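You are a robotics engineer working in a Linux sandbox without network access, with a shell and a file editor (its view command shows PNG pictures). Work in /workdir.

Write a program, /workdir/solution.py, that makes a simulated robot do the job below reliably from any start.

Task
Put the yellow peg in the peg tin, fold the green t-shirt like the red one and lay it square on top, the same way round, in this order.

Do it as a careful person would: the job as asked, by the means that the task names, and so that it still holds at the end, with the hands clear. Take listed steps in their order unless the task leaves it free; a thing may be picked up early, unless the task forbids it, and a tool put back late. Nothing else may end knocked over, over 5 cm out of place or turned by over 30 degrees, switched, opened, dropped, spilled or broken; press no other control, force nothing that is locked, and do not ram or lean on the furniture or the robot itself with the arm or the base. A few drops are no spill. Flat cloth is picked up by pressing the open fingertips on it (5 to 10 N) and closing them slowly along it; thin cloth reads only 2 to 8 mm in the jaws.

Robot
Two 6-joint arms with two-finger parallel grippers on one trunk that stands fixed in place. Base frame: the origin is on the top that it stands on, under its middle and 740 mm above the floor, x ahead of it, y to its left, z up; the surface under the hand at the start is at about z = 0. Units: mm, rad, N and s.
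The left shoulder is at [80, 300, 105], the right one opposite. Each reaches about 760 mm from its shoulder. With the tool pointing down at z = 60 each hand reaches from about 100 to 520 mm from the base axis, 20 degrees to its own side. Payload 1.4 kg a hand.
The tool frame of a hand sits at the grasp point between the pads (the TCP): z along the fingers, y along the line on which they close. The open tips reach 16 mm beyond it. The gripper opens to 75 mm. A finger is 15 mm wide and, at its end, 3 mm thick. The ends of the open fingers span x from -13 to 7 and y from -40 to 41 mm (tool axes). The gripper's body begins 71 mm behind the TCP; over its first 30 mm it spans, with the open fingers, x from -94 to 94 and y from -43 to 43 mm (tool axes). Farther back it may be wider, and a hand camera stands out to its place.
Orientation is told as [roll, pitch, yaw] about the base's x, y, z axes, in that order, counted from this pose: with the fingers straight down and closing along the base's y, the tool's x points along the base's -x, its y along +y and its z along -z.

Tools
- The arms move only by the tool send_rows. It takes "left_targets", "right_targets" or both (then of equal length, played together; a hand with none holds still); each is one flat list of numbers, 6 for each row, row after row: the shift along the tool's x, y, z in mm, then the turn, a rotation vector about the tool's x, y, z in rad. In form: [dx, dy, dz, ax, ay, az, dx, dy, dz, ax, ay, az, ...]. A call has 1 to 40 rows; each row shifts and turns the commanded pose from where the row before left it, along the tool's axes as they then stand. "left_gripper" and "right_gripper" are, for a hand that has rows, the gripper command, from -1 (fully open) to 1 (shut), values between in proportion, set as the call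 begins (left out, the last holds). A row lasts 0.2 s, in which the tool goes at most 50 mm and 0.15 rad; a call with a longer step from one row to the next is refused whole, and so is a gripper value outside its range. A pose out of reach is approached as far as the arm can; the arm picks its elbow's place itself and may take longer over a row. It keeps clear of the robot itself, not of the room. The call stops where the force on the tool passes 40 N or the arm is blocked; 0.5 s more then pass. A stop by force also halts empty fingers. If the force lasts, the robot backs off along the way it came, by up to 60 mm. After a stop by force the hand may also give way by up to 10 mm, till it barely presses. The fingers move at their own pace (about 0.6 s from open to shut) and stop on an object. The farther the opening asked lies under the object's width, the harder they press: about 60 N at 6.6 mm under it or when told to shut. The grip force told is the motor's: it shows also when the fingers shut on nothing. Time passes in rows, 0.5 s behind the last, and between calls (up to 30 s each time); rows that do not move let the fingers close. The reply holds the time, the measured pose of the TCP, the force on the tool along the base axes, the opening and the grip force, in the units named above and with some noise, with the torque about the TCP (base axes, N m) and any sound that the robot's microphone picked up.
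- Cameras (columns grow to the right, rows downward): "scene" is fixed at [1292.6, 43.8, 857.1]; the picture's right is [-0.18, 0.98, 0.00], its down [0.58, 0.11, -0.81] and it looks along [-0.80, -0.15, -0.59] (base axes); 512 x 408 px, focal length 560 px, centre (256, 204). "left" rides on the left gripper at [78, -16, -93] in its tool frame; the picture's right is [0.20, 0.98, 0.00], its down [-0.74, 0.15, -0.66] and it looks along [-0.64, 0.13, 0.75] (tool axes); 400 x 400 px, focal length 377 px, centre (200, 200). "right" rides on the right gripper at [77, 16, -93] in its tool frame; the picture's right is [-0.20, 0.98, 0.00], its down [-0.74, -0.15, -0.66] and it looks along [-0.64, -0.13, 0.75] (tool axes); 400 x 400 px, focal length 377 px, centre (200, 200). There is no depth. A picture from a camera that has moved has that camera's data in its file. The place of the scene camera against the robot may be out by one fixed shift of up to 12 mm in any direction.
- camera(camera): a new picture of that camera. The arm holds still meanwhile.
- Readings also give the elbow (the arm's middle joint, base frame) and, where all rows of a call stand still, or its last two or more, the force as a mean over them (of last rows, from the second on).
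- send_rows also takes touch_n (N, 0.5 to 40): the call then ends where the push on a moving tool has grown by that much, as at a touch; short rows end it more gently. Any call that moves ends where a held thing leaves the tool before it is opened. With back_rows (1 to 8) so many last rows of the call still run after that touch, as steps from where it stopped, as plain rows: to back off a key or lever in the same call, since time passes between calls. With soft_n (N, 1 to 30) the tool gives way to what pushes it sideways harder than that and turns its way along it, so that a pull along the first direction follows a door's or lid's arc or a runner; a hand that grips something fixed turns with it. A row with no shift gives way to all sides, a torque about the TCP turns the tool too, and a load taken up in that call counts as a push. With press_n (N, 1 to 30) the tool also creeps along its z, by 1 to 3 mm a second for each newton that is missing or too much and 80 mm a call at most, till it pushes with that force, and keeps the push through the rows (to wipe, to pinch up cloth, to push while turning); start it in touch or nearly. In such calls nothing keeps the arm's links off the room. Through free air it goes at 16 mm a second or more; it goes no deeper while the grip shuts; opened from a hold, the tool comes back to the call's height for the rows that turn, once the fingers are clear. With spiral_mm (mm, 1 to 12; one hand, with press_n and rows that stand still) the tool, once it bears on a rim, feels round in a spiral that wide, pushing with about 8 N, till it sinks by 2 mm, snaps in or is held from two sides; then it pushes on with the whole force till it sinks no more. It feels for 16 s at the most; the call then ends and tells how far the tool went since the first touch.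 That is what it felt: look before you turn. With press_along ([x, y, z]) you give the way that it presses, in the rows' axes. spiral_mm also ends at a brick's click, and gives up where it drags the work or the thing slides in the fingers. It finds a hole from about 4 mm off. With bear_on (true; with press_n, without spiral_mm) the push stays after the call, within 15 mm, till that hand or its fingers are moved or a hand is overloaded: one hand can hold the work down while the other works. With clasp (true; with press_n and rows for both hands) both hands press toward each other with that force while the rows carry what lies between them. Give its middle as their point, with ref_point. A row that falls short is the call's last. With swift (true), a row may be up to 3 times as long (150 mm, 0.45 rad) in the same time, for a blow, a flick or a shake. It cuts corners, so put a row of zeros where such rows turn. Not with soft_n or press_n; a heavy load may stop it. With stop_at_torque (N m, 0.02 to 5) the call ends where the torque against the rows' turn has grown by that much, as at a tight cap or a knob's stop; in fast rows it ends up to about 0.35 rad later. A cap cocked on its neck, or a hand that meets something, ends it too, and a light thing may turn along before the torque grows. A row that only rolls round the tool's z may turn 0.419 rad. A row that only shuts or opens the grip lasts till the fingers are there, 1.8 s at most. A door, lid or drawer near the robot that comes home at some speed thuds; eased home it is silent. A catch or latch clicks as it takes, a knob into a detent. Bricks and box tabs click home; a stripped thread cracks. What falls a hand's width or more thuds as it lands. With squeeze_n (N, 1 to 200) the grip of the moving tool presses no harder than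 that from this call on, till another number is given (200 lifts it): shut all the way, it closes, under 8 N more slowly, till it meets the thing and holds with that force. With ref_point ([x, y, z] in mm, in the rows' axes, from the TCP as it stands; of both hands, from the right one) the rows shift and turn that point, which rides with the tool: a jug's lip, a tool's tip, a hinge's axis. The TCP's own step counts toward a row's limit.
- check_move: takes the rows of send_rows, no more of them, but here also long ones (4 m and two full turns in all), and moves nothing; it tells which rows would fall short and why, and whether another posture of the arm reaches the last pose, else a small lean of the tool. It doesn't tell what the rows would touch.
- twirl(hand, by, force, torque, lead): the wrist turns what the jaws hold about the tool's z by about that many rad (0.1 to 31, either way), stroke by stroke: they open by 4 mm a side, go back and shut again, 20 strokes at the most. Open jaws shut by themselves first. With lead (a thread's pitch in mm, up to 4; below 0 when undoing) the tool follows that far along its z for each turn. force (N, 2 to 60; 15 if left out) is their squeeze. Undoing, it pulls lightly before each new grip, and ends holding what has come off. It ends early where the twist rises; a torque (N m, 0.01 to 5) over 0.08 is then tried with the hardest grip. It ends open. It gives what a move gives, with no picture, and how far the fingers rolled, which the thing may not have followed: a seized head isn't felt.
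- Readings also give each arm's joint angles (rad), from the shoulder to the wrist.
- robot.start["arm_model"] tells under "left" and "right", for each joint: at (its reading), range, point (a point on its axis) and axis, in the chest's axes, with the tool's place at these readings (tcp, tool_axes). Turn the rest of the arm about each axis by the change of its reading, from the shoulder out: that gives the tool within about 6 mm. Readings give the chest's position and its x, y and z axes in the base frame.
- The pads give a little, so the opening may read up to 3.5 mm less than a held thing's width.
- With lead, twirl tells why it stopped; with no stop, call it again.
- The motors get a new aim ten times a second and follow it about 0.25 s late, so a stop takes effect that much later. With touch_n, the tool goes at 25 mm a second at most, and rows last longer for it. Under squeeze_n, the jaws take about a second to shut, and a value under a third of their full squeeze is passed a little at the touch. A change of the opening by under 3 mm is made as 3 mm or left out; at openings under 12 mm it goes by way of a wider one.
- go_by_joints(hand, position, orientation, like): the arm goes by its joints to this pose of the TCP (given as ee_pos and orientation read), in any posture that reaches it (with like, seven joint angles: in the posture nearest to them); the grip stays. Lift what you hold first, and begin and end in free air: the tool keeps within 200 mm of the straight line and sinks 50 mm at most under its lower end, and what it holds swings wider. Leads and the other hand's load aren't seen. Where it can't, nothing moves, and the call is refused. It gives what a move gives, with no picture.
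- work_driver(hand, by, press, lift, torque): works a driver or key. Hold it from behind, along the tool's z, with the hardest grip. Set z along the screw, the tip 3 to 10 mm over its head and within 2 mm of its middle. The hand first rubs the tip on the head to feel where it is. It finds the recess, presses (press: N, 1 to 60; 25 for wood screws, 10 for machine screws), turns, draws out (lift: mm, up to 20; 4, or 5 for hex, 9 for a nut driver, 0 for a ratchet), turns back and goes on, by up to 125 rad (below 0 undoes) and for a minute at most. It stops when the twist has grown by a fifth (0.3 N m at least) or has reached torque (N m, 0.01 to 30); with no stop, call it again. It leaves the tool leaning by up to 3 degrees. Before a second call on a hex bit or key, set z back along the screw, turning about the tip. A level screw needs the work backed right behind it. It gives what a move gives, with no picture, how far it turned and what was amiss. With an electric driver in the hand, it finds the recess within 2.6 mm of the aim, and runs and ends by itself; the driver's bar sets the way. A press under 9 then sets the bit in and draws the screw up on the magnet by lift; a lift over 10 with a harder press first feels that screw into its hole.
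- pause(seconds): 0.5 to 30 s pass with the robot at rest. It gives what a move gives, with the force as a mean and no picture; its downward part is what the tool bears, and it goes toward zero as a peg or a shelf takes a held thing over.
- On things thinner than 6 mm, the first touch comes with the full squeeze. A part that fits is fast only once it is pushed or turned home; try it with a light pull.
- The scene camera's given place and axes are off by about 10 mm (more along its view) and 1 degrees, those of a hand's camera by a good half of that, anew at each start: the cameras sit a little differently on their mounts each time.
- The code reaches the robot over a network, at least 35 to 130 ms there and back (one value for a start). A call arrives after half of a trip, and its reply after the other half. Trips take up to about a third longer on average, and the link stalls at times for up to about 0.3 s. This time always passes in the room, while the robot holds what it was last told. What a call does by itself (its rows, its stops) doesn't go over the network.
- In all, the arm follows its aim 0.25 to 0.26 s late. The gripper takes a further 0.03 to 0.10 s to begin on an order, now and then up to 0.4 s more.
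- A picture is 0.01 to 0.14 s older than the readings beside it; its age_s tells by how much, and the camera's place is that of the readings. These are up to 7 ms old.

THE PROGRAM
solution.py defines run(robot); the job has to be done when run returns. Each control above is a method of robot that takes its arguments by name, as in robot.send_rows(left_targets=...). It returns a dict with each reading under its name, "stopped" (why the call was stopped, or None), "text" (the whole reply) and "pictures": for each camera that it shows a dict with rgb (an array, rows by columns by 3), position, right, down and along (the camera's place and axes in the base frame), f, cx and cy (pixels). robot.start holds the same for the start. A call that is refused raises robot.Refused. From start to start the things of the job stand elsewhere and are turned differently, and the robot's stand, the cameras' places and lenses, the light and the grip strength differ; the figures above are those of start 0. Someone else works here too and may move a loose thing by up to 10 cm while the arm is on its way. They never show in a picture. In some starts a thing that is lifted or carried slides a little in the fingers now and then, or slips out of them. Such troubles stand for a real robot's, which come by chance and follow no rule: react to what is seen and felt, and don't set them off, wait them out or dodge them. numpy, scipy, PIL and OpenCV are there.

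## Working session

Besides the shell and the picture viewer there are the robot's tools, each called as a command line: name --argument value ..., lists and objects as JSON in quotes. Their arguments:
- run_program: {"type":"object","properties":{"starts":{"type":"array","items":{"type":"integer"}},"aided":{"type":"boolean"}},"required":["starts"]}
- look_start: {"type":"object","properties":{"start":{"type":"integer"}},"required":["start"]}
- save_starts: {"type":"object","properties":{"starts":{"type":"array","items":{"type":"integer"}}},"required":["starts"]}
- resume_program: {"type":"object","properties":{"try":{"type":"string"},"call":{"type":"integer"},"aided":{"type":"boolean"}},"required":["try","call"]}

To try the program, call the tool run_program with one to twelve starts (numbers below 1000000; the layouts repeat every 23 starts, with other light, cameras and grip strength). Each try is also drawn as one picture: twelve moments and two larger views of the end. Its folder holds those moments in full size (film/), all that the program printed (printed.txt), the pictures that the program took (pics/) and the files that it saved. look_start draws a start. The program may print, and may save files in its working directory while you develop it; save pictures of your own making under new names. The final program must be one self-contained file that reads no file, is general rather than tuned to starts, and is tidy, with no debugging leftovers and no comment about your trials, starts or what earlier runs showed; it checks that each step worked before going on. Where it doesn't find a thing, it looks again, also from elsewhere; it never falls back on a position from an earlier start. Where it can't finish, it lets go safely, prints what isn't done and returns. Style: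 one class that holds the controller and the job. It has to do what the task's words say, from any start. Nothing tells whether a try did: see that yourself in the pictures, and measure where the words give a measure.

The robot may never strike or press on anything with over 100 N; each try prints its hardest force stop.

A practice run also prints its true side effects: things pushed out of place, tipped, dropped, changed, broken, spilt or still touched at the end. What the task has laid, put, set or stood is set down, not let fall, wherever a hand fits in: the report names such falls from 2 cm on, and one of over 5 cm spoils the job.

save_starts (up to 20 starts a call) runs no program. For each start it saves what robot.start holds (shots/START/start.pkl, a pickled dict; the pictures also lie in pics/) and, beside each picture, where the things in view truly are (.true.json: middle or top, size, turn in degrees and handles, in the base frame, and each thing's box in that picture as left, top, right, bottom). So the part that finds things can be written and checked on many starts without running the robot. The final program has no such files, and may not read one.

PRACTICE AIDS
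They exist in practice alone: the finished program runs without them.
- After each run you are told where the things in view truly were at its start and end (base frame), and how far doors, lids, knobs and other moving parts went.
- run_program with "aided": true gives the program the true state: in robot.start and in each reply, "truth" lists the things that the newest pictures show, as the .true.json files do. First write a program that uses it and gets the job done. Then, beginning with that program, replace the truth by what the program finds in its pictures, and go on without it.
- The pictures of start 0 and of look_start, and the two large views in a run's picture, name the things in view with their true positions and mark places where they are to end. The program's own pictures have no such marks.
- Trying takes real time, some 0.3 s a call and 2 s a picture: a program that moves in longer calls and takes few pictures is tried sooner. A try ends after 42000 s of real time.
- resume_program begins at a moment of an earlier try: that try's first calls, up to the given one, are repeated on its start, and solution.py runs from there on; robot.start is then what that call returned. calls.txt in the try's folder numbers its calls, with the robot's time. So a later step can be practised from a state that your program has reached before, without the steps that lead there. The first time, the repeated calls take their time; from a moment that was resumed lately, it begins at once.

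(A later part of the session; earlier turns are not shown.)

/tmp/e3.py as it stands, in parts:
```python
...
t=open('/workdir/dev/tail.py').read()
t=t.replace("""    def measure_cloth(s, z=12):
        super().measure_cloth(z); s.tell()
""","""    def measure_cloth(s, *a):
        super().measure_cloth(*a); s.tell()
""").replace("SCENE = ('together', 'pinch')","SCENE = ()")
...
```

```bash
cd /workdir; sed -n 480,1000p dev/job.py
```

```text
        return place

    def find_shirt(self, shots, outline):
        place, score = self.match(self.evidence(shots, "green", 3), outline - SHIRT_MIDDLE,
                                  range(-30, 31, 3), rim=50)
        return place, score / 0.55

    def find_folded(self, shots, z):
        """The place and the size of the folded shirt; sure once all four sides are seen."""
        place, score = self.match(self.evidence(shots, "green", z), rectangle(self.size),
                                  self.cloth[2] + np.arange(-36, 37, 4), rim=30)
        points = np.vstack([self.on_plane(shot, shot.edges, z) for shot in shots])

        def misfit(box):
            outside = np.max(abs(local(box, points)) - box[3:] / 2, axis=1)
            return np.r_[outside, 0.2 * (box[3:] - self.size)]

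        box = np.r_[place, self.size]
        for scale in (10, 3):
            box = least_squares(misfit, box, loss="cauchy", f_scale=scale).x
        uv = local(box, points[abs(misfit(box)[:-2]) < 5])
        sides = (np.c_[uv, -uv] - np.tile(box[3:] / 2, 2)).argmax(axis=1)
        whole = np.bincount(sides, minlength=4).min() >= 20
        return box, min(score / 0.6, 1 if whole else 0.9)

    def find_pile(self, shots):
        """The red shirt's place; its print lies at the end away from the collar."""
        evidence = self.evidence(shots, "red", 32)
        outline = rectangle(FOLDED - (0, 6))
        rough = self.match(evidence, outline, range(-90, 90, 6))[0]
        place, score = self.match(evidence, outline, rough[2] + np.arange(-5, 6))
        printed = np.mean(self.sample(evidence, place, FOLDED - 30) < -0.5, axis=1)
        return place + (0, 0, 180 * (printed[:10].sum() > printed[11:].sum())), score / 0.7

    def find_peg(self, shots):
        place, score = self.match(self.evidence(shots, "yellow", 10), rectangle(PEG), range(0, 180, 4))
        return place, score / 0.65

    def find_tin(self, shots, headings=range(0, 180, 3)):
        evidence = np.max([self.evidence([shot], "rim", TIN_RIM) for shot in shots], axis=0)
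        place, score = self.match(evidence, rectangle(TIN - 2), headings, rim=14, hollow=True)
        return place, score / 0.68

    def measure_shirt(self, hand, target, outline=SHIRT):
        """Look roughly where the neck of the spread shirt lies; the pictures that show it."""
        middle, shots = self.survey(hand, target, 48, lambda shots: self.find_shirt(shots, outline),
                                    "the green shirt")
        self.cloth = np.r_[spot(middle, -SHIRT_MIDDLE), middle[2]]
        return shots

    def measure_cloth(self, floor=0):
        """Look where the folded shirt lies now, and how large it is."""
        box, _ = self.survey("left", self.cloth[:2], 40,
                             lambda shots: self.find_folded(shots, floor + 12), "the folded shirt")
        self.cloth, self.size = box[:3], box[3:]

    def measure_pile(self):
        target = (400, 490) if self.pile is None else self.pile[:2]
        self.pile, _ = self.survey("left", target, 25, self.find_pile, "the red shirt")
        self.table_end = max(self.table_end, *spot(self.pile, rectangle(FOLDED))[:, 0])

    # ------------------------------------------------------------ calibration

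    def fit_arms(self, shots):
        """Fit the arms' errors and the shirt's place to the outline; the misfit that is left."""
        shots = [shot for shot in shots if len(shot.edges) > 20]
        edges = [shot.edges[::max(1, len(shot.edges) // 150)] for shot in shots]
        spread = np.r_[50, 50, 10, ERROR_SPREAD, ERROR_SPREAD]
        centre = np.r_[self.cloth, np.zeros(2 * len(ERROR_SPREAD))]

        def distances(x):
            self.cloth, *errors = np.split(centre + x * spread, [3, 3 + len(ERROR_SPREAD)])
            for hand, error in zip(HANDS, errors):
                self.set_error(hand, error)
            return [self.off_shirt(self.cloth, self.on_plane(shot, pixels, 3))
                    for shot, pixels in zip(shots, edges)]

        def misfit(x, scale, weight):
            d = np.concatenate(distances(x))
            return np.r_[weight * np.sign(d) * np.sqrt(np.log1p((d / scale) ** 2)), x]

        x = np.zeros(len(spread))
        for stage in ((20, 0.5), (6, 0.5), (2, 0.25)):
            x = least_squares(misfit, x, args=stage, max_nfev=12).x
        return np.median(abs(np.concatenate(distances(x))))

    def calibrate(self):
        for _ in range(2):
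            for hand in HANDS:
                self.park(hand)
            self.measure_shirt("right", (400, 90))
            shots = []
            for hand in reversed(HANDS):
                side = SIDE[hand]
                for roll in (side, -side):
                    shots.append(self.look_from_above(hand, spot(self.cloth, (260, 0)), roll, 48))
                self.fit_arms(shots)
                for grip, yaw in (((200, 130), -90), (SLEEVE_GRIP, 0)):
                    xy = spot(self.cloth, np.multiply(grip, (1, side)))
                    shots.append(self.look_from_near(hand, xy, 122, self.cloth[2] + side * yaw))
                self.park(hand)
            if self.fit_arms(shots) < 5:
                self.table_end = spot(self.cloth, SHIRT)[:, 0].max()
                return
        raise RuntimeError("the pictures don't agree on the outline of the green shirt")

    # ------------------------------------------------------------ the peg

    def put_peg_in_tin(self):
        hand = "right"
        self.tin = peg = np.array([420, -240, 0])
        carried = False
        for tries_left in range(4, -1, -1):
            before = self.tin
            self.tin, shots = self.survey(hand, self.tin[:2], 25, self.find_tin, "the peg tin")
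            peg, _ = self.survey(hand, peg[:2], 25, self.find_peg, "the yellow peg", shots)
            if np.all(abs(local(self.tin, spot(peg, [(-40, 0), (40, 0)]))) < TIN / 2):
                self.park(hand)
                return
            hold = self.pick_peg(peg) if tries_left else None
            if hold is not None:
                grey = self.evidence(shots, "grey", TIN_FLOOR + 8)
                slots = [np.r_[spot(self.tin, (0, v)), self.tin[2]] for v in (-21, 21)]
                free = max(slots, key=lambda slot: self.sample(grey, slot, (90, 36)).mean())
                self.set_peg_down(free, *hold, confirmed=carried and distance(before, self.tin) < 10)
                carried = True
            self.rise(hand, 110)
        raise RuntimeError("the yellow peg is not in the tin")

    def pick_peg(self, peg):
        """Take the peg by its middle; the hand's yaw, lean and height at the grip, or None."""
        hand = "right"
        for z, back in ((105, 45), (45, 15)):
            yaw = self.facing(hand, peg[:2], peg[2])
            shot = self.look_from_near(hand, spot(np.r_[peg[:2], yaw], (-back, 0)), z, yaw)
            seen, score = self.find_peg([shot])
            if score < 0.65 or distance(seen, peg) > 25:
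                return None
            peg = seen if z > 100 else peg
        tool = self.true_pose(hand, self.reach(hand, peg[:2], 4, attitude(yaw)))[1]
        z = 3 + 8 * abs(tool[2, 1])
        self.move({hand: [self.reach(hand, peg[:2], h, tool) for h in (40, 26, 26)]}, 42, step=15)
        xy = 2 * peg[:2] - self.tip(hand)[:2]
        if not self.move({hand: [self.reach(hand, xy, z, tool)] * 2}, step=8):
            return None
        self.move({hand: [self.arms[hand].aim] * 6}, 0, squeeze_n=30)
        if not 9 < self.gap(hand) < 23:
            self.move({hand: [self.arms[hand].aim] * 2}, 42, squeeze_n=200)
            return None
        along = self.true_pose(hand, self.joints(hand))[1][:2, 2] @ turning(yaw)[0]
        return yaw, np.degrees(np.arcsin(along)), self.tip(hand)[2]

    def set_peg_down(self, slot, yaw, lean, height, confirmed):
        """Carry the peg low and level to its place in the tin and let go on the floor of it.

        If the tin isn't there on arrival, the peg is put back, unless a second survey has
        confirmed where the tin stands.
        """
        hand = "right"
        high, here = height + TIN_RIM + 11, np.r_[self.tip(hand)[:2], yaw]

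        def pose(place, z):
            return self.reach(hand, place[:2], z, attitude(place[2], lean))

        slot = np.r_[slot[:2], self.facing(hand, slot[:2], slot[2])]
        before = np.r_[spot(slot, (-25, 0)), slot[2]]
        way = [pose(place, high) for place in np.linspace(here, before, 6)]
        self.rise(hand, high)
        if self.gap(hand) > 9 and self.move({hand: way}, step=30):
            seen, score = self.find_tin([self.look(hand)], self.tin[2] + np.arange(-15, 16, 3))
            there = score > 0.35 and distance(seen, self.tin) < 15
            if there or confirmed:
                slot[:2] += there * (seen - self.tin)[:2] / 2
                self.move({hand: [pose(slot, high)] * 2}, step=15)
                slot[:2] += slot[:2] - self.tip(hand)[:2]
                self.move({hand: [pose(slot, height + TIN_FLOOR - 2)] * 2}, step=10)
            elif self.move({hand: way[::-1]}, step=30):
                self.move({hand: [pose(here, height - 2)] * 2}, step=10)
        self.move({hand: [self.arms[hand].aim] * 3}, 28, squeeze_n=200)

    # ------------------------------------------------------------ the shirt

    def pinch(self, hands, pose, opening, depth):
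        """Press open fingertips on the cloth and close them along it; where each hand touched it.

        `pose` gives a hand's joint angles for a height.
        """
        def paths(*heights):
            return {hand: [pose(hand, depth + height) for height in heights] for hand in hands}

        pressed = self.move(paths(26, 17, 10, 4, 0), opening, step=13)
        touched = {hand: self.tip(hand)[:2] for hand in hands}
        if pressed:
            self.move(paths(-0.2, -0.4, -0.6, -0.8), 0)
        return touched

    def holds(self, hand, layers=1):
        return LAYER * (layers - 0.3) < self.gap(hand) < 17

    def locate_sleeve(self, hand, first):
        """Fit the shirt's place to its unfolded part; how far out its other side lies."""
        side = SIDE[hand]
        outline = SHIRT.copy()
        if not first:
            outline[:, 1] = side * np.maximum(side * outline[:, 1], -FOLD_LINE)

        def fit(shots):
            points = np.vstack([self.on_plane(shot, shot.edges, 3) for shot in shots])
            flat = points[side * local(self.cloth, points)[:, 1] > (-300 if first else -55)]
            self.cloth = self.fit_shirt(self.cloth, flat)
            return local(self.cloth, points) * (1, side)

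        for _ in range(3):
            shots = self.measure_shirt(hand, spot(self.cloth, (240, 0)), outline)
            fit(shots)
            grip = spot(self.cloth, np.multiply(SLEEVE_GRIP, (1, side)))
            near = self.look_from_near(hand, grip, 122, self.cloth[2])
            misfit = abs(self.off_shirt(self.cloth, self.on_plane(near, near.edges, 3)))
            if len(misfit) > 20 and np.median(misfit) < 10:
                u, v = fit(shots + [near]).T
                far_side = v[(u > 60) & (u < 410) & (v < -55)]
                return -np.median(far_side) if len(far_side) else FOLD_LINE
        raise RuntimeError(f"the {hand} sleeve is not where it should be")

    def room_at_cuff(self, hand):
        """How far the finger that reaches round a cuff would stay from the tin."""
        finger = spot(self.cloth, np.add(SLEEVE_GRIP, (0, 20)) * (1, SIDE[hand]))
        return np.hypot(*np.maximum(abs(local(self.tin, finger)) - TIN / 2, 0))

    def fold_side(self, hand, first):
        """Carry a sleeve over the shirt's back, so that the whole side folds in behind it."""
        side = SIDE[hand]

        def pose(u, v, z):
            return self.reach(hand, spot(self.cloth, (u, side * v)), z, attitude(self.cloth[2]))

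        for attempt in range(4):
            spare = FOLD_LINE - self.locate_sleeve(hand, first)
            if not first and abs(spare) > 30:
                raise RuntimeError("the first side of the green shirt hasn't stayed folded")
            line = FOLD_LINE + (0 if first else np.clip(spare, -8, 8))
            grip = np.subtract(SLEEVE_GRIP, (0, 4 * attempt + np.clip(22 - self.room_at_cuff(hand), 0, 9)))
            self.travel(hand, pose(*grip, 50), 40)
            touched = self.pinch([hand], lambda _, z: pose(*grip, z), 40, -8 - 2.5 * attempt)
            if self.holds(hand):
                u, v = local(self.cloth, touched[hand]) * (1, side)
                end_u, end_v = u - 17, 2 * line - v + 44
                way = [(u, v, 14)] + arch((u, v, 14), (end_u, end_v, 16), 58, 6)
                if self.move({hand: [pose(*point) for point in way]}, step=140, turn=0.42, swift=True):
                    break
            self.let_go(hand)
        else:
            raise RuntimeError(f"the fingers keep no hold of the {hand} sleeve")
        away = ((3, 17), (9, 17), (25, 18), (45, 22), (60, 35), (65, 70))
        self.move({hand: [pose(end_u, end_v - on, z) for on, z in away]}, 18)
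        self.rise(hand, 110)
        self.park(hand)

    def fold_sides(self):
        """Begin on the right, or on the left to draw the right cuff away from the tin."""
        first, second = HANDS if self.room_at_cuff("right") < 14 else reversed(HANDS)
        self.fold_side(first, True)
        self.fold_side(second, False)
        self.cloth = np.r_[spot(self.cloth, SHIRT_MIDDLE), self.cloth[2]]
        self.size = np.array([SHIRT_LENGTH, 2 * FOLD_LINE])
        self.measure_cloth()
        if np.any(abs(self.size - (SHIRT_LENGTH, 2 * FOLD_LINE)) > 35):
            raise RuntimeError("the sides of the green shirt haven't stayed folded")

    def slide(self, route, grip, yaw, depth, floor=0):
        """Press the open left fingertips on the cloth and lead it through the places of a route."""
        hand, start = "left", self.cloth

        def pose(place, z):
            return self.reach(hand, spot(place, grip), floor + z, attitude(yaw + place[2] - start[2]))

        self.travel(hand, pose(start, 75))
        self.move({hand: [pose(start, depth + 32), pose(start, depth)]}, step=15)
        places = [place for a, b in zip([start] + route, route) for place in np.linspace(a, b, 7)[1:]]
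        if self.move({hand: [pose(place, depth) for place in places]}, step=25):
            lag = np.r_[spot(route[-1], grip) - self.tip(hand)[:2], 0]
            self.move({hand: [pose(route[-1] + lag, depth)] * 2}, step=15)
        self.rise(hand, floor + 80)
        self.cloth = route[-1]
        self.measure_cloth(floor)

    def tin_edge(self):
        """How far the tin reaches to the left."""
        return spot(self.tin, rectangle(TIN))[:, 1].max()

    def centre_strip(self):
        """Slide the shirt, its sides folded in, to where both hands reach both of its ends."""
        for _ in range(4):
            lowest = max(25, self.tin_edge() + 115)
            goal = np.array([155 + SHIRT_LENGTH / 2, np.clip(self.cloth[1], lowest, max(lowest, 55)), 0])
            if np.all(abs(goal - self.cloth) < (10, 15, 5)):
                return
            way = local(self.cloth, goal[:2])
            grip = way / max(abs(way) / (120, 40))
            yaw = self.facing("left", spot(self.cloth, grip), bearing(goal - self.cloth))
            self.slide([goal], grip, yaw, -6)
        raise RuntimeError("the green shirt can't be slid into the reach of both hands")

    def locate_neck(self, hand, neck):
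        """The neck's place as the hand sees it from beside its shoulder, or None if it isn't there."""
        side = SIDE[hand]
        shot = self.look_from_near(hand, spot(neck, (30, side * 130)), 122, neck[2] - side * 100)
        points = self.on_plane(shot, shot.edges, 3)
        u, v = local(neck, points).T
        points = points[(u < 30) & (abs(v) < FOLD_LINE - 14)]
        if len(points) < 50:
            return None
        place = self.fit_shirt(neck, points)
        return place if np.all(abs(place - neck) < (25, 25, 12)) else None

    def locate_hem(self, neck):
        """How much farther from the neck's place the hem lies now than on the flat shirt."""
        shifts = []
        for hand in HANDS:
            shot = self.look(hand)
            u, v = (local(neck, self.on_plane(shot, shot.edges, 5)) - (SHIRT_LENGTH, 0)).T
            found = u[(abs(u) < 40) & (abs(v) < FOLD_LINE - 10)]
            if len(found) > 20:
                shifts.append(np.median(found))
        return np.mean(shifts) if shifts else 0

    def at_shoulder(self, hand, neck, u, v, z, tilt=0):
        """Joint angles for a hand that leans in from its side of the shirt; v counts toward it."""
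        side = SIDE[hand]
        tool = attitude(neck[2] - side * np.interp(u, (0, 200), (100, 90)), 28, -side * tilt)
        return self.reach(hand, spot(neck, (u, side * v)), z, tool, 0)

    def pinch_shoulders(self, neck):
        """Take a shoulder in each hand; the (u, v) of each grip, or None.

        A hand that closes on nothing has pushed the cloth's edge back, and has moved toward the
        finger that bore the load. It tries again there, tilted onto its other finger.
        """
        grips, tilts, empty = {}, dict.fromkeys(HANDS, 4.5), HANDS
        for hand in HANDS:
            seen = self.locate_neck(hand, neck)
            if seen is None:
                return None
            u, v = local(neck, spot(seen, (12, SIDE[hand] * 70))) * (1, SIDE[hand])
            grips[hand] = np.array([u, (v + 70) / 2])
            self.travel(hand, self.at_shoulder(hand, neck, 60, 150, 90), 46)

        def pose(hand, z):
            return self.at_shoulder(hand, neck, *grips[hand], z, tilts[hand])

        for _ in range(3):
            self.move({hand: [pose(hand, 50)] for hand in empty}, 46)
            touched = self.pinch(empty, pose, 46, -2.5)
            empty = [hand for hand in empty if not self.holds(hand)]
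            if not empty:
                return grips
            for hand in empty:
                if self.gap(hand) < 17:
                    drift = local(neck, self.tip(hand)[:2]) - local(neck, touched[hand])
                    tilts[hand] += 3 if drift[0] > 0 else -4
                    grips[hand][0] -= 7
                self.let_go(hand, 50)
        return None

    def fold_across(self):
        """Carry both shoulders over to the hem, which turns the collar and the print up."""
        def together(ways, gap=None):
            return self.move({hand: [self.at_shoulder(hand, neck, *point) for point in way]
                              for hand, way in ways.items()}, gap)

        for _ in range(3):
            self.centre_strip()
            neck = np.r_[spot(self.cloth, (self.size[0] / 2 - SHIRT_LENGTH, 0)), self.cloth[2]]
            grips = self.pinch_shoulders(neck)
            if grips:
                ways = {hand: np.array([(u, v, 16)] + arch((u, v, 14), (SHIRT_LENGTH - 66, v + 3, 22), 90, 15))
                        for hand, (u, v) in grips.items()}
                if together({hand: way[:-4] for hand, way in ways.items()}):
                    break
            for hand in HANDS:
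                self.let_go(hand)
            self.park("right")
            self.measure_cloth()
        else:
            raise RuntimeError("the shoulders can't be carried to the hem")
        shift = self.locate_hem(neck)
        ways = {hand: way[-4:] + (shift, 0, 0) for hand, way in ways.items()}
        together(ways)
        away = np.array([(3, 0, 0), (9, 0, 0), (25, 0, 1), (40, 0, 11), (45, 0, 48), (0, 90, 68)])
        together({hand: way[-1] + away for hand, way in ways.items()}, 20)
        self.park("right")
        self.cloth = np.r_[spot(neck, (SHIRT_LENGTH + shift - FOLDED[0] / 2 + 10, 0)), neck[2] + 180]
        self.size = FOLDED
        self.check_packet()

    def check_packet(self):
        self.measure_cloth()
        if np.any(abs(self.size - FOLDED) > 40):
            raise RuntimeError("the green shirt doesn't lie folded to the size of the red one")

    def turn_packet(self):
        """Slide the packet to a free part of the table and turn it to the pile's heading."""
        self.measure_pile()
        pile_edge = spot(self.pile, rectangle(FOLDED))[:, 1].min()
        free = np.array([400, min(max(150, self.tin_edge() + 170), pile_edge - 165)])
        turn = 1.08 * wrap(self.pile[2] - self.cloth[2])
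        yaw = bearing((free + self.cloth[:2]) / 2 - self.arms["left"].base) - turn / 2
        self.slide([np.r_[free, self.cloth[2] + share * turn] for share in (0.1, 1)], (0, 0), yaw, -2)

    def bring_beside_pile(self):
        """Slide the packet to the pile's right: in line with it, as far as the table's end allows."""
        for _ in range(4):
            self.measure_pile()
            across = np.r_[self.pile[:2], wrap(self.pile[2], 180)]
            overhang = spot(across, rectangle(FOLDED) + BESIDE)[:, 0].max() - self.table_end
            beside = BESIDE - (max(0, overhang - 30) / turning(across[2])[0, 0], 0)
            turn = wrap(self.pile[2] - self.cloth[2])
            if np.all(abs(local(across, self.cloth[:2]) - beside) < 14) and abs(turn) < 3.5:
                return
            goal = np.r_[spot(across, beside), self.cloth[2] + 1.08 * turn]
            yaw = bearing(goal[:2] - self.arms["left"].base) - turn
            if abs(wrap(yaw - bearing(self.cloth[:2] - self.arms["left"].base))) > 100:
                yaw = self.facing("left", self.cloth[:2], yaw)
            self.slide([goal], (0, 0), yaw, -2)
        raise RuntimeError("the folded shirt can't be lined up with the pile")

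    def draw_onto_pile(self, attempt):
        """Pinch the packet's edge next to the pile, lift it over the pile and lay it down."""
        hand, opening = "left", 56
        across = np.r_[self.pile[:2], wrap(self.pile[2], 180)]
        packet = np.r_[spot(self.cloth, (-5, 0)), wrap(self.cloth[2], 180)]
        grip = spot(packet, (0, self.size[1] / 2 - 12))
        grip_u, grip_v = local(across, grip)
        end = self.size[1] / 2 - 36
        way = [(grip_u, grip_v + 10, 35), (0, -115, 130), (0, -60, 148), (0, -15, 170), (0, 10, 165),
               (0, 35, 140), (0, end - 5, 100), (0, end, 58)]
        away = [(0, end + on, 58 + up) for on, up in ((3, 0), (10, 0), (25, 2), (35, 14), (35, 54))]

        def tilted(tip, heading, lean, most, least=-40):
            for tilt in range(most, least, -1):
                joints, margin = self.solve(hand, tip, attitude(heading, lean, tilt))
                if margin > 0.06:
                    return joints
            return None

        def over_pile(u, v, z, lean, least=-40):
            return tilted(np.r_[spot(across, (u, v)), z], across[2], lean, 15 if v < -100 else 10, least)

        def at_grip(_, z):
            return tilted(np.r_[grip, z + 7], packet[2], lean, 15 + 2 * attempt)

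        lean = next((lean for least in (-5, -15, -25, -35) for lean in range(0, 35, 2)
                     if all(over_pile(*point, lean, least) is not None for point in way + away)), None)
        if lean is None or at_grip(hand, 75) is None:
            raise RuntimeError("the pile is out of reach")
        self.travel(hand, at_grip(hand, 75), opening)
        self.pinch([hand], at_grip, opening, -10 - 3 * attempt)
        if not (self.holds(hand, layers=3)
                and self.move({hand: [over_pile(*point, lean) for point in way]}, step=33)):
            self.let_go(hand)
            return False
        self.move({hand: [over_pile(*point, lean) for point in away]}, 30)
        self.rise(hand, 140)
        return True

    def lay_on_pile(self):
        for attempt in range(3):
            if self.draw_onto_pile(attempt):
                self.cloth = self.pile
                return
            self.check_packet()
            self.bring_beside_pile()
        raise RuntimeError("the fingers keep no hold of the folded shirt")

    def check_pile(self):
        self.measure_cloth(PILE_TOP)
        off = np.abs(local(self.pile, spot(self.cloth, rectangle(self.size))) - rectangle(FOLDED)).max()
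        if off > 25:
            raise RuntimeError(f"the green shirt lies {off:.0f} mm off the red one")

    # ------------------------------------------------------------ the job

    def steps(self):
        return [
            ("looking over the table", self.calibrate),
            ("putting the peg in the tin", self.put_peg_in_tin),
            ("folding the sides in", self.fold_sides),
            ("folding the shirt across", self.fold_across),
            ("turning the shirt", self.turn_packet),
            ("lining the shirt up with the pile", self.bring_beside_pile),
            ("laying the shirt on the pile", self.lay_on_pile),
            ("checking the pile", self.check_pile),
        ]

    def withdraw(self):
        """Let go of what is still held and lift the hands clear."""
        for hand in HANDS:
            busy = self.tip(hand)[2] < 120 or self.gap(hand) < 17
            for action in [self.let_go] * int(busy) + [self.park]:
                try:
                    action(hand)
                except (RuntimeError, self.robot.Refused) as trouble:
                    print(f"Trouble while withdrawing: {trouble}.")

    def run(self):
        steps = self.steps()
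        try:
            while steps:
                steps[0][1]()
                steps.pop(0)
        except (RuntimeError, self.robot.Refused) as trouble:
            print(f"Stopped: {trouble}. Not done: {', '.join(name for name, _ in steps)}.")
        else:
            print("The peg is in the tin and the green shirt lies folded on the red one.")
        self.withdraw()


def run(robot):
    Job(robot).run()
```

resume_program --try "027_start484" --call 129 --aided true

```text
start 484: the program ran to its end; ended at 313 s after 13 calls; force stops 0; side effects: none; picture: runs/028_start484/film.png
truly, at the start (base frame, mm): yellow peg middle [559.0, -326.0, 8.0], turned -97.0 degrees; camp tin top [369.0, -279.0, 4.0], turned 101.0 degrees; green t-shirt middle [328.0, 71.0, 2.0], its own corners (two of the hem, then the upper outer ends) [[566.0, 228.0, 2.0], [552.0, -105.0, 2.0], [203.0, -176.0, 3.0], [224.0, 328.0, 3.0]], the middle of its top edge [125.0, 80.0, 2.0], 100% lying open; dolly peg middle [381.0, -316.0, 12.0], turned -169.0 degrees; dolly peg middle [365.0, -299.0, 12.0], turned 11.0 degrees; peg tin middle [369.0, -279.0, 18.0], turned 101.0 degrees; folded red t-shirt middle [439.0, 394.0, 31.0], turned 89.0 degrees; folded blue t-shirt middle [440.0, 404.0, 10.0], turned 86.0 degrees; lamp battery middle [220.0, -620.0, 141.0], turned 94.0 degrees; battery charger middle [390.0, -680.0, 150.0], turned -90.0 degrees
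truly, at the end (base frame, mm): yellow peg middle [371.0, -259.0, 12.0], turned -168.0 degrees; camp tin top [369.0, -279.0, 4.0], turned 101.0 degrees; green t-shirt middle [443.0, 400.0, 55.0], its own corners (two of the hem, then the upper outer ends) [[341.0, 348.0, 50.0], [361.0, 435.0, 44.0], [423.0, 344.0, 56.0], [400.0, 434.0, 62.0]], the middle of its top edge [347.0, 395.0, 49.0], 25% lying open; lamp battery middle [220.0, -620.0, 141.0], turned 94.0 degrees; dolly peg middle [365.0, -299.0, 12.0], turned 11.0 degrees; dolly peg middle [381.0, -316.0, 12.0], turned -169.0 degrees; folded red t-shirt middle [439.0, 394.0, 31.0], turned 89.0 degrees; peg tin middle [369.0, -279.0, 18.0], turned 101.0 degrees; battery charger middle [390.0, -680.0, 150.0], turned -90.0 degrees; folded blue t-shirt middle [440.0, 404.0, 10.0], turned 86.0 degrees
```

```bash
cd /workdir; cat runs/028_start484/out.txt; ls runs/028_start484 runs/028_start484/pics runs/028_start484/film
```

```text
#129 t=282.0 w=0 ===== checking the pile
#131 t=286.5 w=16 find the folded shirt pic 1 [445.1 402.9  10.3 196.4 181.4] 1
      truth {'centre': [443.0, 399.0, 55.0], 'top_z': 85.0, 'own_corners': [[341.0, 348.0, 50.0], [360.0, 435.0, 44.0], [424.0, 344.0, 56.0], [399.0, 431.0, 65.0]], 'neck': [348.0, 392.0, 48.0]}
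#131 t=286.5 w=16 TRUTH [348.0, 392.0, 48.0] [[341.0, 348.0, 50.0], [360.0, 435.0, 44.0], [424.0, 344.0, 56.0], [399.0, 431.0, 65.0]] [443.0, 399.0, 55.0] 85.0
#131 t=286.5 w=16 OFF [9. 5.] 10.28999110387494 [196. 181.]
#133 t=293.5 w=60 slide left [445. 403.  53.] err [-0.  0.  9.] F [4. 2. 5.] gap 75.0
#134 t=295.3 w=127 slide left [441. 402.  52.] err [5. 4. 8.] F [8. 2. 5.] gap 75.0
#135 t=296.3 w=163 slide left [440. 401.  53.] err [9. 7. 9.] F [9. 4. 5.] gap 75.0
#136 t=297.6 w=204 rise left [439. 402. 123.] err [-1.  1.  1.] F [-8. -2. -4.] gap 75.0
#138 t=302.5 w=226 find the folded shirt pic 2 [444.5 402.7   9.7 196.  181. ] 1
      truth {'centre': [443.0, 400.0, 55.0], 'top_z': 84.0, 'own_corners': [[341.0, 348.0, 50.0], [361.0, 435.0, 44.0], [423.0, 344.0, 56.0], [400.0, 434.0, 62.0]], 'neck': [347.0, 395.0, 49.0]}
#138 t=302.5 w=226 TRUTH [347.0, 395.0, 49.0] [[341.0, 348.0, 50.0], [361.0, 435.0, 44.0], [423.0, 344.0, 56.0], [400.0, 434.0, 62.0]] [443.0, 400.0, 55.0] 84.0
#138 t=302.5 w=226 OFF [8. 5.] 9.713619847731792 [196. 181.]
The peg is in the tin and the green shirt lies folded on the red one.
runs/028_start484:
calls.txt
end.pkl
film
film.png
log.pkl
out.txt
pics
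printed.txt
solution.py
state_129.pkl

runs/028_start484/film:
00_0s.png
01_28s.png
02_50s.png
03_69s.png
04_88s.png
05_111s.png
06_130s.png
07_156s.png
08_192s.png
09_231s.png
10_271s.png
11_313s.png

runs/028_start484/pics:
162_left.json
162_left.png
170_left.json
170_left.png
172_left.json
172_left.png
```

View /workdir/runs/028_start484/film.png

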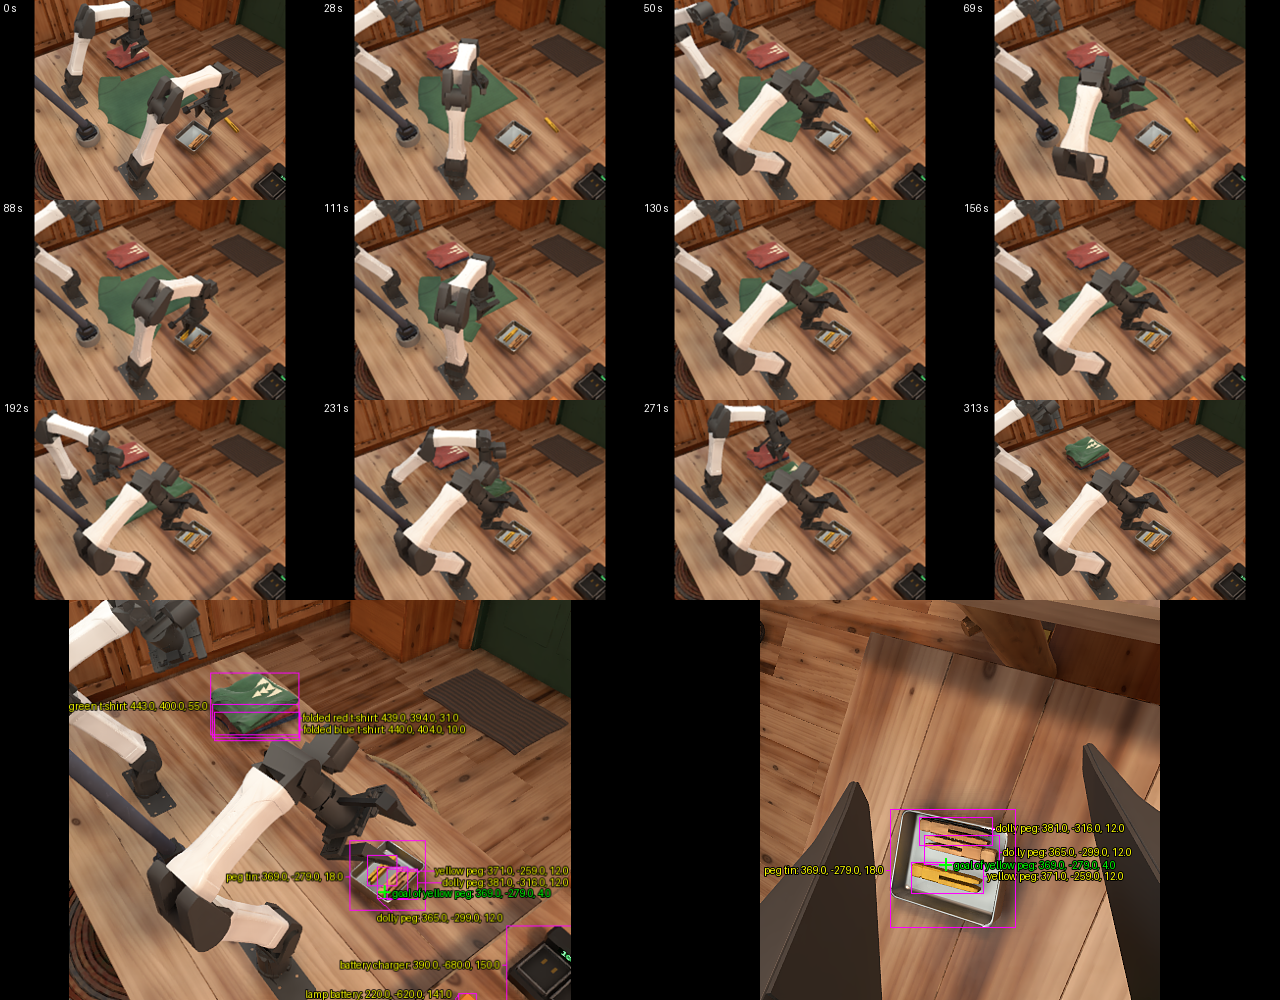

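```bash
cd /workdir; python3 -c "
from PIL import Image
ims=[Image.open(f'runs/028_start484/pics/{n}_left.png').convert('RGB') for n in (162,170,172)]
W=Image.new('RGB',(1800,600))
for i,m in enumerate(ims): W.paste(m.resize((600,600),Image.LANCZOS),(600*i,0))
W.save('view/t.png')"; cat dev/land.py; cd dev; python3 land.py ../runs/027_* ../runs/025_*
```

```text
from rl import *
import re
rows=[]
for d in sys.argv[1:]:
    if not os.path.exists(d+'/end.pkl'): continue
    st={s['stage']:s for s in (pickle.load(open(f,'rb')) for f in glob.glob(d+'/state_*.pkl'))}; END=pickle.load(open(d+'/end.pkl','rb'))
    c,p=END['cloth'],END['pile']; b=st['laying the shirt on the pile']; j=job(d); L=[e for e in pickle.load(open(d+'/log.pkl','rb')) if e['stage']=='laying the shirt on the pile' and e['name']=='send_rows']
    T=[]
    for e in L:
        j.readings=e['r']; tool=j.true_pose('left',j.joints('left'))[1]; T.append((e['k'].get('left_gripper'),j.tip('left'),j.gap('left'),tool))
    k=[i for i,t in enumerate(T) if t[0]==1][-1]
    touch,shut,end=T[k-1],T[k],T[k+1]
    loc=lambda t:np.r_[J.local(p,t[1][:2]),t[1][2]]; lc=lambda t:J.local(b['cloth'],t[1][:2])
    z=shut[3][:,2]; lean=np.degrees(np.arcsin(z[:2]@J.turning(p[2])[0])); tilt=np.degrees(np.arcsin(end[3][:2,2]@J.turning(p[2])[1]))
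    off=J.local(p,c[:2]); w=b['size'][1]
    print(d[-7:-8:-1],d[-3:],'off',off.round(),'ang %2.0f'%J.wrap(c[2]-p[2]),'w %d>%d'%(w,END['size'][1]),'l %d>%d'%(b['size'][0],END['size'][0]),'| touch',(lc(touch)-[0,w/2]).round(),'z%.0f'%touch[1][2],'shut',(lc(shut)-[0,w/2]).round(),'gap',shut[2],end[2],'end',(loc(end)-[0,w/2-36,0]).round(),'lean %.0f tilt %.0f'%(lean,tilt),'a0 %.0f'%J.wrap(b['cloth'][2]-p[2]),'lead %.0f trail %.0f'%(off[1]+END['size'][1]/2,off[1]-END['size'][1]/2))
t 483 off [-1. -0.] ang  4 w 176>180 l 214>207 | touch [ -1. -11.] z8 shut [  1. -13.] gap 4.7 4.7 end [ 1.  3. 58.] lean 21 tilt -9 a0 -1 lead 90 trail -90
t 484 off [9. 5.] ang 10 w 177>181 l 208>195 | touch [ -3. -12.] z10 shut [ -2. -15.] gap 5.0 5.0 end [ 0.  2. 67.] lean 11 tilt -9 a0 -0 lead 96 trail -86
t 488 off [2. 6.] ang  1 w 183>187 l 212>209 | touch [ -3. -11.] z11 shut [ -3. -15.] gap 5.6 5.6 end [ 0.  2. 63.] lean 15 tilt -9 a0 -0 lead 100 trail -88
t 491 off [ 1. -5.] ang  2 w 175>179 l 217>204 | touch [ -4. -14.] z15 shut [  2. -15.] gap 4.8 4.8 end [ 2. -2. 67.] lean 36 tilt -8 a0 -0 lead 85 trail -94
t 493 off [-6. -5.] ang -4 w 176>187 l 207>198 | touch [ -2. -12.] z13 shut [  1. -15.] gap 4.5 4.4 end [ 4.  2. 62.] lean 30 tilt -8 a0 -1 lead 89 trail -99
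t 494 off [-1. -3.] ang  0 w 180>187 l 215>198 | touch [ -4. -10.] z7 shut [ -3. -16.] gap 5.2 5.0 end [ 2.  1. 60.] lean 9 tilt -9 a0 1 lead 90 trail -97
t 498 off [0. 0.] ang  0 w 191>191 l 203>203 | touch [-5. -9.] z9 shut [ -3. -13.] gap 3.0 3.0 end [-2. -2. 64.] lean 7 tilt -9 a0 1 lead 96 trail -96
t 500 off [ 9. 10.] ang  6 w 178>180 l 204>200 | touch [ -2. -11.] z10 shut [ -3. -16.] gap 6.5 6.1 end [ 2.  2. 68.] lean 8 tilt -8 a0 -1 lead 100 trail -81
t 501 off [-3. -6.] ang -3 w 180>202 l 208>205 | touch [-4. -9.] z13 shut [ -1. -11.] gap 5.0 4.8 end [-1. -1. 67.] lean 29 tilt 1 a0 -1 lead 95 trail -107
t 502 off [ 2. -6.] ang  0 w 186>195 l 212>201 | touch [ -0. -12.] z12 shut [  2. -14.] gap 7.5 4.6 end [ 4. -1. 65.] lean 21 tilt -9 a0 -1 lead 91 trail -104
t 504 off [-4. -4.] ang  1 w 186>191 l 207>200 | touch [ -4. -10.] z9 shut [ -2. -14.] gap 4.8 4.4 end [-0.  2. 66.] lean 15 tilt -9 a0 -2 lead 92 trail -100
t 485 off [ 1. 11.] ang  4 w 184>196 l 208>206 | touch [  0. -11.] z7 shut [  0. -19.] gap 6.5 6.5 end [-1.  1. 62.] lean 5 tilt -9 a0 3 lead 109 trail -87
t 486 off [-3.  7.] ang  3 w 183>182 l 213>209 | touch [  3. -13.] z8 shut [  6. -15.] gap 5.4 5.1 end [ 2.  1. 59.] lean 15 tilt -9 a0 -1 lead 98 trail -84
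t 487 off [-8. -4.] ang  1 w 184>182 l 217>216 | touch [  0. -13.] z10 shut [  6. -16.] gap 5.0 5.0 end [ 2. -1. 59.] lean 30 tilt -8 a0 -0 lead 87 trail -95
t 490 off [-4. -0.] ang  4 w 186>191 l 201>196 | touch [  4. -14.] z14 shut [  6. -16.] gap 4.8 4.8 end [ 2. -0. 66.] lean 18 tilt -9 a0 -0 lead 96 trail -96
t 491 off [ -6. -35.] ang -22 w 197>204 l 213>199 | touch [  5. -14.] z21 shut [ 10. -18.] gap 6.9 3.9 end [-1. -9. 65.] lean 32 tilt -6 a0 -2 lead 68 trail -137
t 492 off [-2. -0.] ang  6 w 189>200 l 217>215 | touch [  1. -10.] z7 shut [ -0. -13.] gap 5.6 5.4 end [-1.  3. 66.] lean 10 tilt -9 a0 0 lead 100 trail -100
t 496 off [-3. -6.] ang -1 w 179>197 l 214>208 | touch [  1. -12.] z9 shut [  3. -16.] gap 6.3 6.3 end [-3. -0. 60.] lean 17 tilt -9 a0 0 lead 92 trail -105
t 497 off [-2.  6.] ang  3 w 188>188 l 224>216 | touch [  4. -14.] z13 shut [  7. -17.] gap 5.8 5.8 end [ 3.  0. 59.] lean 13 tilt -10 a0 -1 lead 100 trail -88
t 498 off [-5. -7.] ang  2 w 191>200 l 201>201 | touch [  1. -13.] z10 shut [  3. -17.] gap 5.6 5.6 end [-1.  1. 62.] lean 8 tilt -9 a0 2 lead 93 trail -107
t 499 off [ 2. -7.] ang  6 w 186>188 l 216>202 | touch [  3. -13.] z15 shut [  8. -16.] gap 5.5 5.3 end [ 5. -1. 63.] lean 24 tilt -9 a0 1 lead 88 trail -101
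t 503 off [ -2. -10.] ang  4 w 190>198 l 210>208 | touch [  1. -11.] z9 shut [  4. -14.] gap 5.4 5.1 end [-2.  0. 63.] lean 16 tilt -9 a0 1 lead 89 trail -110
```

View /workdir/view/t.png

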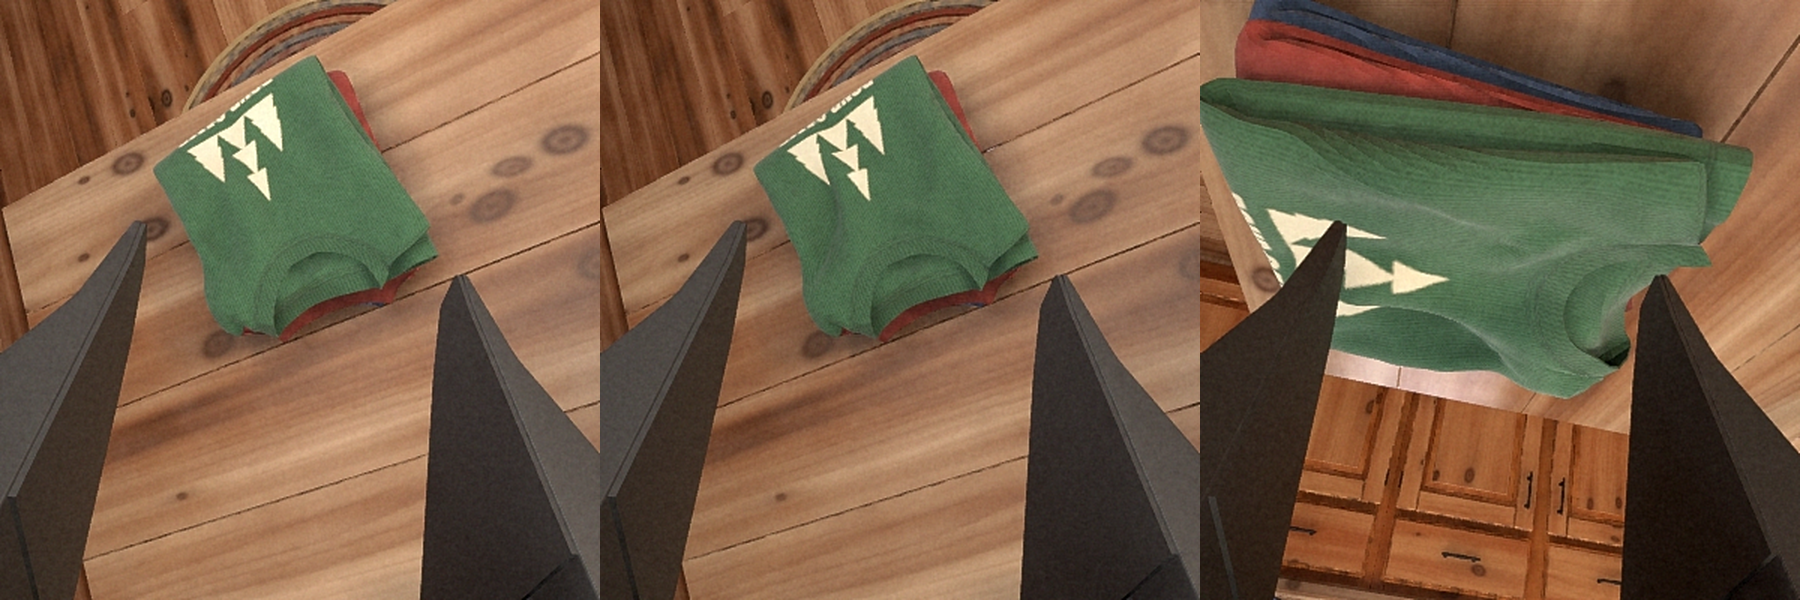

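```bash
cd /workdir/dev; cat tru.py; python3 tru.py ../runs/027_*; cat stages.py; cat rl.py; cat show.sh
```

```text
from rl import *
import re,ast
for d in sys.argv[1:]:
    t=open(d+'/out.txt').read()
    if 'across' not in t: continue
    t=t[t.index('===== folding the shirt across'):]
    out=[]; stage='x'; last=''; neck=None
    for l in t.split('\n'):
        if '=====' in l: out.append('|')
        elif ' neck ' in l: neck=np.array([float(x) for x in re.search(r'\[(.*?)\]',l).group(1).split()])
        elif ' hem ' in l: out.append('hem'+l.split()[-1])
        elif 'TRUTH' in l and neck is not None:
            n,oc,c,z=ast.literal_eval('['+re.sub(r'\] (?=[\[\d])','], ',l.split('TRUTH ')[1])+']'); n,oc,c=map(np.array,(n,oc,c))
            if last in('together','pinch') and '|' not in out[1:]: out.append(f"{last[0]}:n{J.local(neck,n[:2])[0]:.0f} h{J.local(neck,oc[:2,:2])[:,0].mean()-434.5:.0f}")
            elif last=='find':
                a=np.r_[c[:2],J.bearing((n[:2]+oc[:2,:2].mean(0))/2-c[:2])]; out.append(f"s={J.local(a,n[:2])[0]-J.local(a,oc[:2,:2])[:,0].mean():.0f}")
        elif len(l.split())>3: last=l.split()[3]
    print(d[-3:],*out)
483 | p:n1 h-10 p:n0 h-26 t:n337 h-28 hem-15.1 t:n357 h-27 | | | |
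484 | p:n5 h-9 p:n5 h-22 t:n336 h-21 hem-9.2 t:n362 h-19 | | | |
488 | p:n7 h-13 p:n11 h-20 t:n344 h-21 hem-7.9 t:n371 h-19 | | | |
489 | p:n3 h-7 p:n-8 h-24 p:n4 h-10 p:n6 h-15
491 | p:n1 h-20 p:n0 h-26 t:n328 h-25 hem-10.9 t:n352 h-23 | | | |
493 | p:n-2 h-20 p:n-3 h-29 t:n329 h-31 hem-23.4 t:n344 h-32 | | | |
494 | p:n-5 h-15 p:n-12 h-30 t:n335 h-32 hem-20.2 t:n350 h-31 | | | |
498 | p:n-3 h-18 p:n0 h-27 t:n336 h-28 hem-14.0 t:n359 h-26 | | | |
500 | p:n3 h-12 p:n4 h-18 t:n333 h-21 hem-6.6 t:n363 h-16 | | | |
501 | p:n3 h-17 p:n6 h-23 t:n337 h-22 hem-10.4 t:n360 h-20 | | | |
502 | p:n-5 h-11 p:n-9 h-34 t:n336 h-33 hem-22.6 t:n351 h-34 | | | |
504 | p:n-7 h-24 p:n-9 h-31 t:n333 h-32 hem-25.3 t:n344 h-33 | | | |
"""per run: strip, packet after the fold, before the draw, on the pile (red outline drawn), side view"""
from rl import *
cols=[]
for d in sys.argv[1:]:
    if not os.path.exists(d+'/end.pkl'): continue
    L=log(d); P=[e for e in L if 'p' in e]; st={s['stage']:s for s in (pickle.load(open(f,'rb')) for f in glob.glob(d+'/state_*.pkl'))}; END=pickle.load(open(d+'/end.pkl','rb')); col=[]
    aim=lambda e:e['p'][:2]-e['R'][:2,2]*e['p'][2]/e['R'][2,2]
    def last(stage,pl): E=[e for e in P if e['stage']==stage and e['p'][2]>300 and np.hypot(*(aim(e)-pl[:2]))<170]; return E[-1] if E else None
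    for stage,pl,z in(('folding the shirt across',st['turning the shirt']['cloth'],12),('lining the shirt up with the pile',np.r_[st['laying the shirt on the pile']['cloth'][:2],END['pile'][2]],12),('checking the pile',END['pile'],55)):
        e=last(stage,pl); im=ortho(e,pl,z,(135,120)) if e else np.zeros((270,240,3),'u1'); cv2.rectangle(im,(120-94,135-114),(120+94,135+114),(0,255,255),1); col.append(label(im,d[-3:]))
    E=[e for e in P if e['stage']=='side']; col.append(cv2.resize(cv2.imread(E[0]['file'])[20:300,40:360],(240,210),interpolation=cv2.INTER_AREA) if E else np.zeros((210,240,3),'u1')); cols.append(np.vstack(col))
    c,p=END['cloth'],END['pile']; print(d[-3:],'off',J.local(p,c[:2]).round(),round(J.wrap(c[2]-p[2])),'size',END['size'].round(),'before',J.local(np.r_[p[:2],J.wrap(p[2],180)],st['laying the shirt on the pile']['cloth'][:2]).round(),round(J.wrap(st['laying the shirt on the pile']['cloth'][2]-p[2])),st['laying the shirt on the pile']['size'].round(),'pile',p.round(),open(d+'/out.txt').read().strip().split('\n')[-1][:50])
cv2.imwrite('/workdir/view/t.png',np.hstack(cols))
"""helpers for run folders made with tail.py"""
import sys,pickle,glob,os,json,numpy as np,cv2
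sys.path.insert(0,'/workdir/dev')
import job as J
from types import SimpleNamespace as NS
LAY=pickle.load(open('/workdir/dev/layouts.pkl','rb'))
def pic(f):
    j=json.load(open(f[:-4]+'.json')); j={k:np.array(v) if isinstance(v,list) else v for k,v in j.items()}; j['rgb']=cv2.imread(f)[...,::-1].copy(); return j
def log(d):
    F=[f for f in sorted(glob.glob(d+'/pics/*.png')) if not os.path.basename(f).startswith('000')]; L=pickle.load(open(d+'/log.pkl','rb')); r=None
    for e in L:
        if 'pic' in e: e['file']=F[e['pic']-1]; e['readings']=r
        else: r=e['r']
    return L
def job(d,k=-1):
    j=J.Job(NS(start=pickle.load(open('/workdir/shots/3/start.pkl','rb')))); f=sorted(glob.glob(d+'/state_*.pkl'),key=lambda f:int(f.split('_')[-1][:-4]))[k]
    st=pickle.load(open(f,'rb')); j.__dict__.update({k:v for k,v in st.items() if k in('arms','cloth','size','tin','pile')}); return j
def shot(j,e):
    j.readings=e['readings']; j.robot.camera=lambda camera:dict(pictures={camera:pic(e['file'])}); return j.look(e['k']['camera'])
def ortho(e,place,z,half=(170,150),s=1):
    u,v=np.meshgrid(np.arange(half[0],-half[0],-1/s),np.arange(half[1],-half[1],-1/s),indexing='ij'); P=(np.dstack([J.spot(place,np.dstack([u,v])),u*0+z])-e['p'])@e['R']
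    return cv2.remap(cv2.imread(e['file']),(P[...,:2]/P[...,2:]*e['f']+199.5).astype('f4'),None,cv2.INTER_CUBIC)
def tile(ims,cols,out='/workdir/view/t.png'):
    H=max(i.shape[0] for i in ims); W=max(i.shape[1] for i in ims); ims=[np.pad(i,((0,H-i.shape[0]),(0,W-i.shape[1]),(0,0))) for i in ims]
    while len(ims)%cols: ims.append(ims[0]*0)
    cv2.imwrite(out,np.vstack([np.hstack(ims[i:i+cols]) for i in range(0,len(ims),cols)]))
def label(im,t): im=np.ascontiguousarray(im); cv2.putText(im,t,(3,14),0,.5,(0,255,255),1); return im
#!/bin/bash
# show.sh dir from to
awk -v a="$2" -v b="${3:-ZZZ}" '$0~a{p=1} $0~b{p=0} p' $1/out.txt | sed -e 's/ t=[0-9.]* w=[0-9]*//' -e 's/\. / /g' -e 's/\.\]/]/g' -e 's/  */ /g' -e 's/\[ /[/g' | cut -c1-200
```

```bash
cd /workdir/dev; for d in ../runs/027_*; do echo $(basename $d) $(grep TRUTH $d/out.txt | awk '{print $NF}' | tail -5 | tr '\n' ' '); done; python3 stages.py ../runs/027_start{484,500,483,494,501,493}
```

```text
027_start483 43.0 42.0 44.0 43.0 92.0
027_start484 37.0 37.0 39.0 39.0 85.0
027_start488 37.0 37.0 38.0 39.0 84.0
027_start489 25.0 25.0 25.0 25.0 25.0
027_start491 40.0 39.0 39.0 39.0 84.0
027_start493 44.0 44.0 44.0 43.0 84.0
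027_start494 34.0 34.0 34.0 33.0 84.0
027_start498 45.0 42.0 40.0 40.0 39.0
027_start500 41.0 41.0 41.0 42.0 86.0
027_start501 38.0 37.0 37.0 36.0 83.0
027_start502 39.0 39.0 39.0 39.0 86.0
027_start504 38.0 38.0 38.0 39.0 80.0
484 off [9. 5.] 10 size [196. 181.] before [  -2. -228.] 0 [208. 178.] pile [436. 398.   0.] Stopped: the green shirt lies 40 mm off the red on
500 off [ 9. 10.] 6 size [200. 181.] before [   1. -227.] -1 [204. 179.] pile [322. 570.   5.] Stopped: the green shirt lies 29 mm off the red on
483 off [-1. -0.] 4 size [207. 181.] before [ -14. -224.] -1 [214. 177.] pile [500. 482.  10.] The peg is in the tin and the green shirt lies fol
494 off [-1. -3.] 0 size [199. 187.] before [  10. -229.] 1 [216. 180.] pile [356. 432.  -8.] The peg is in the tin and the green shirt lies fol
501 off [-3. -6.] -3 size [206. 203.] before [  -2. -227.] -1 [209. 180.] pile [448. 562. -29.] The peg is in the tin and the green shirt lies fol
493 off [-6. -5.] -4 size [198. 188.] before [ -30. -227.] -1 [208. 177.] pile [478. 580.  15.] The peg is in the tin and the green shirt lies fol
```

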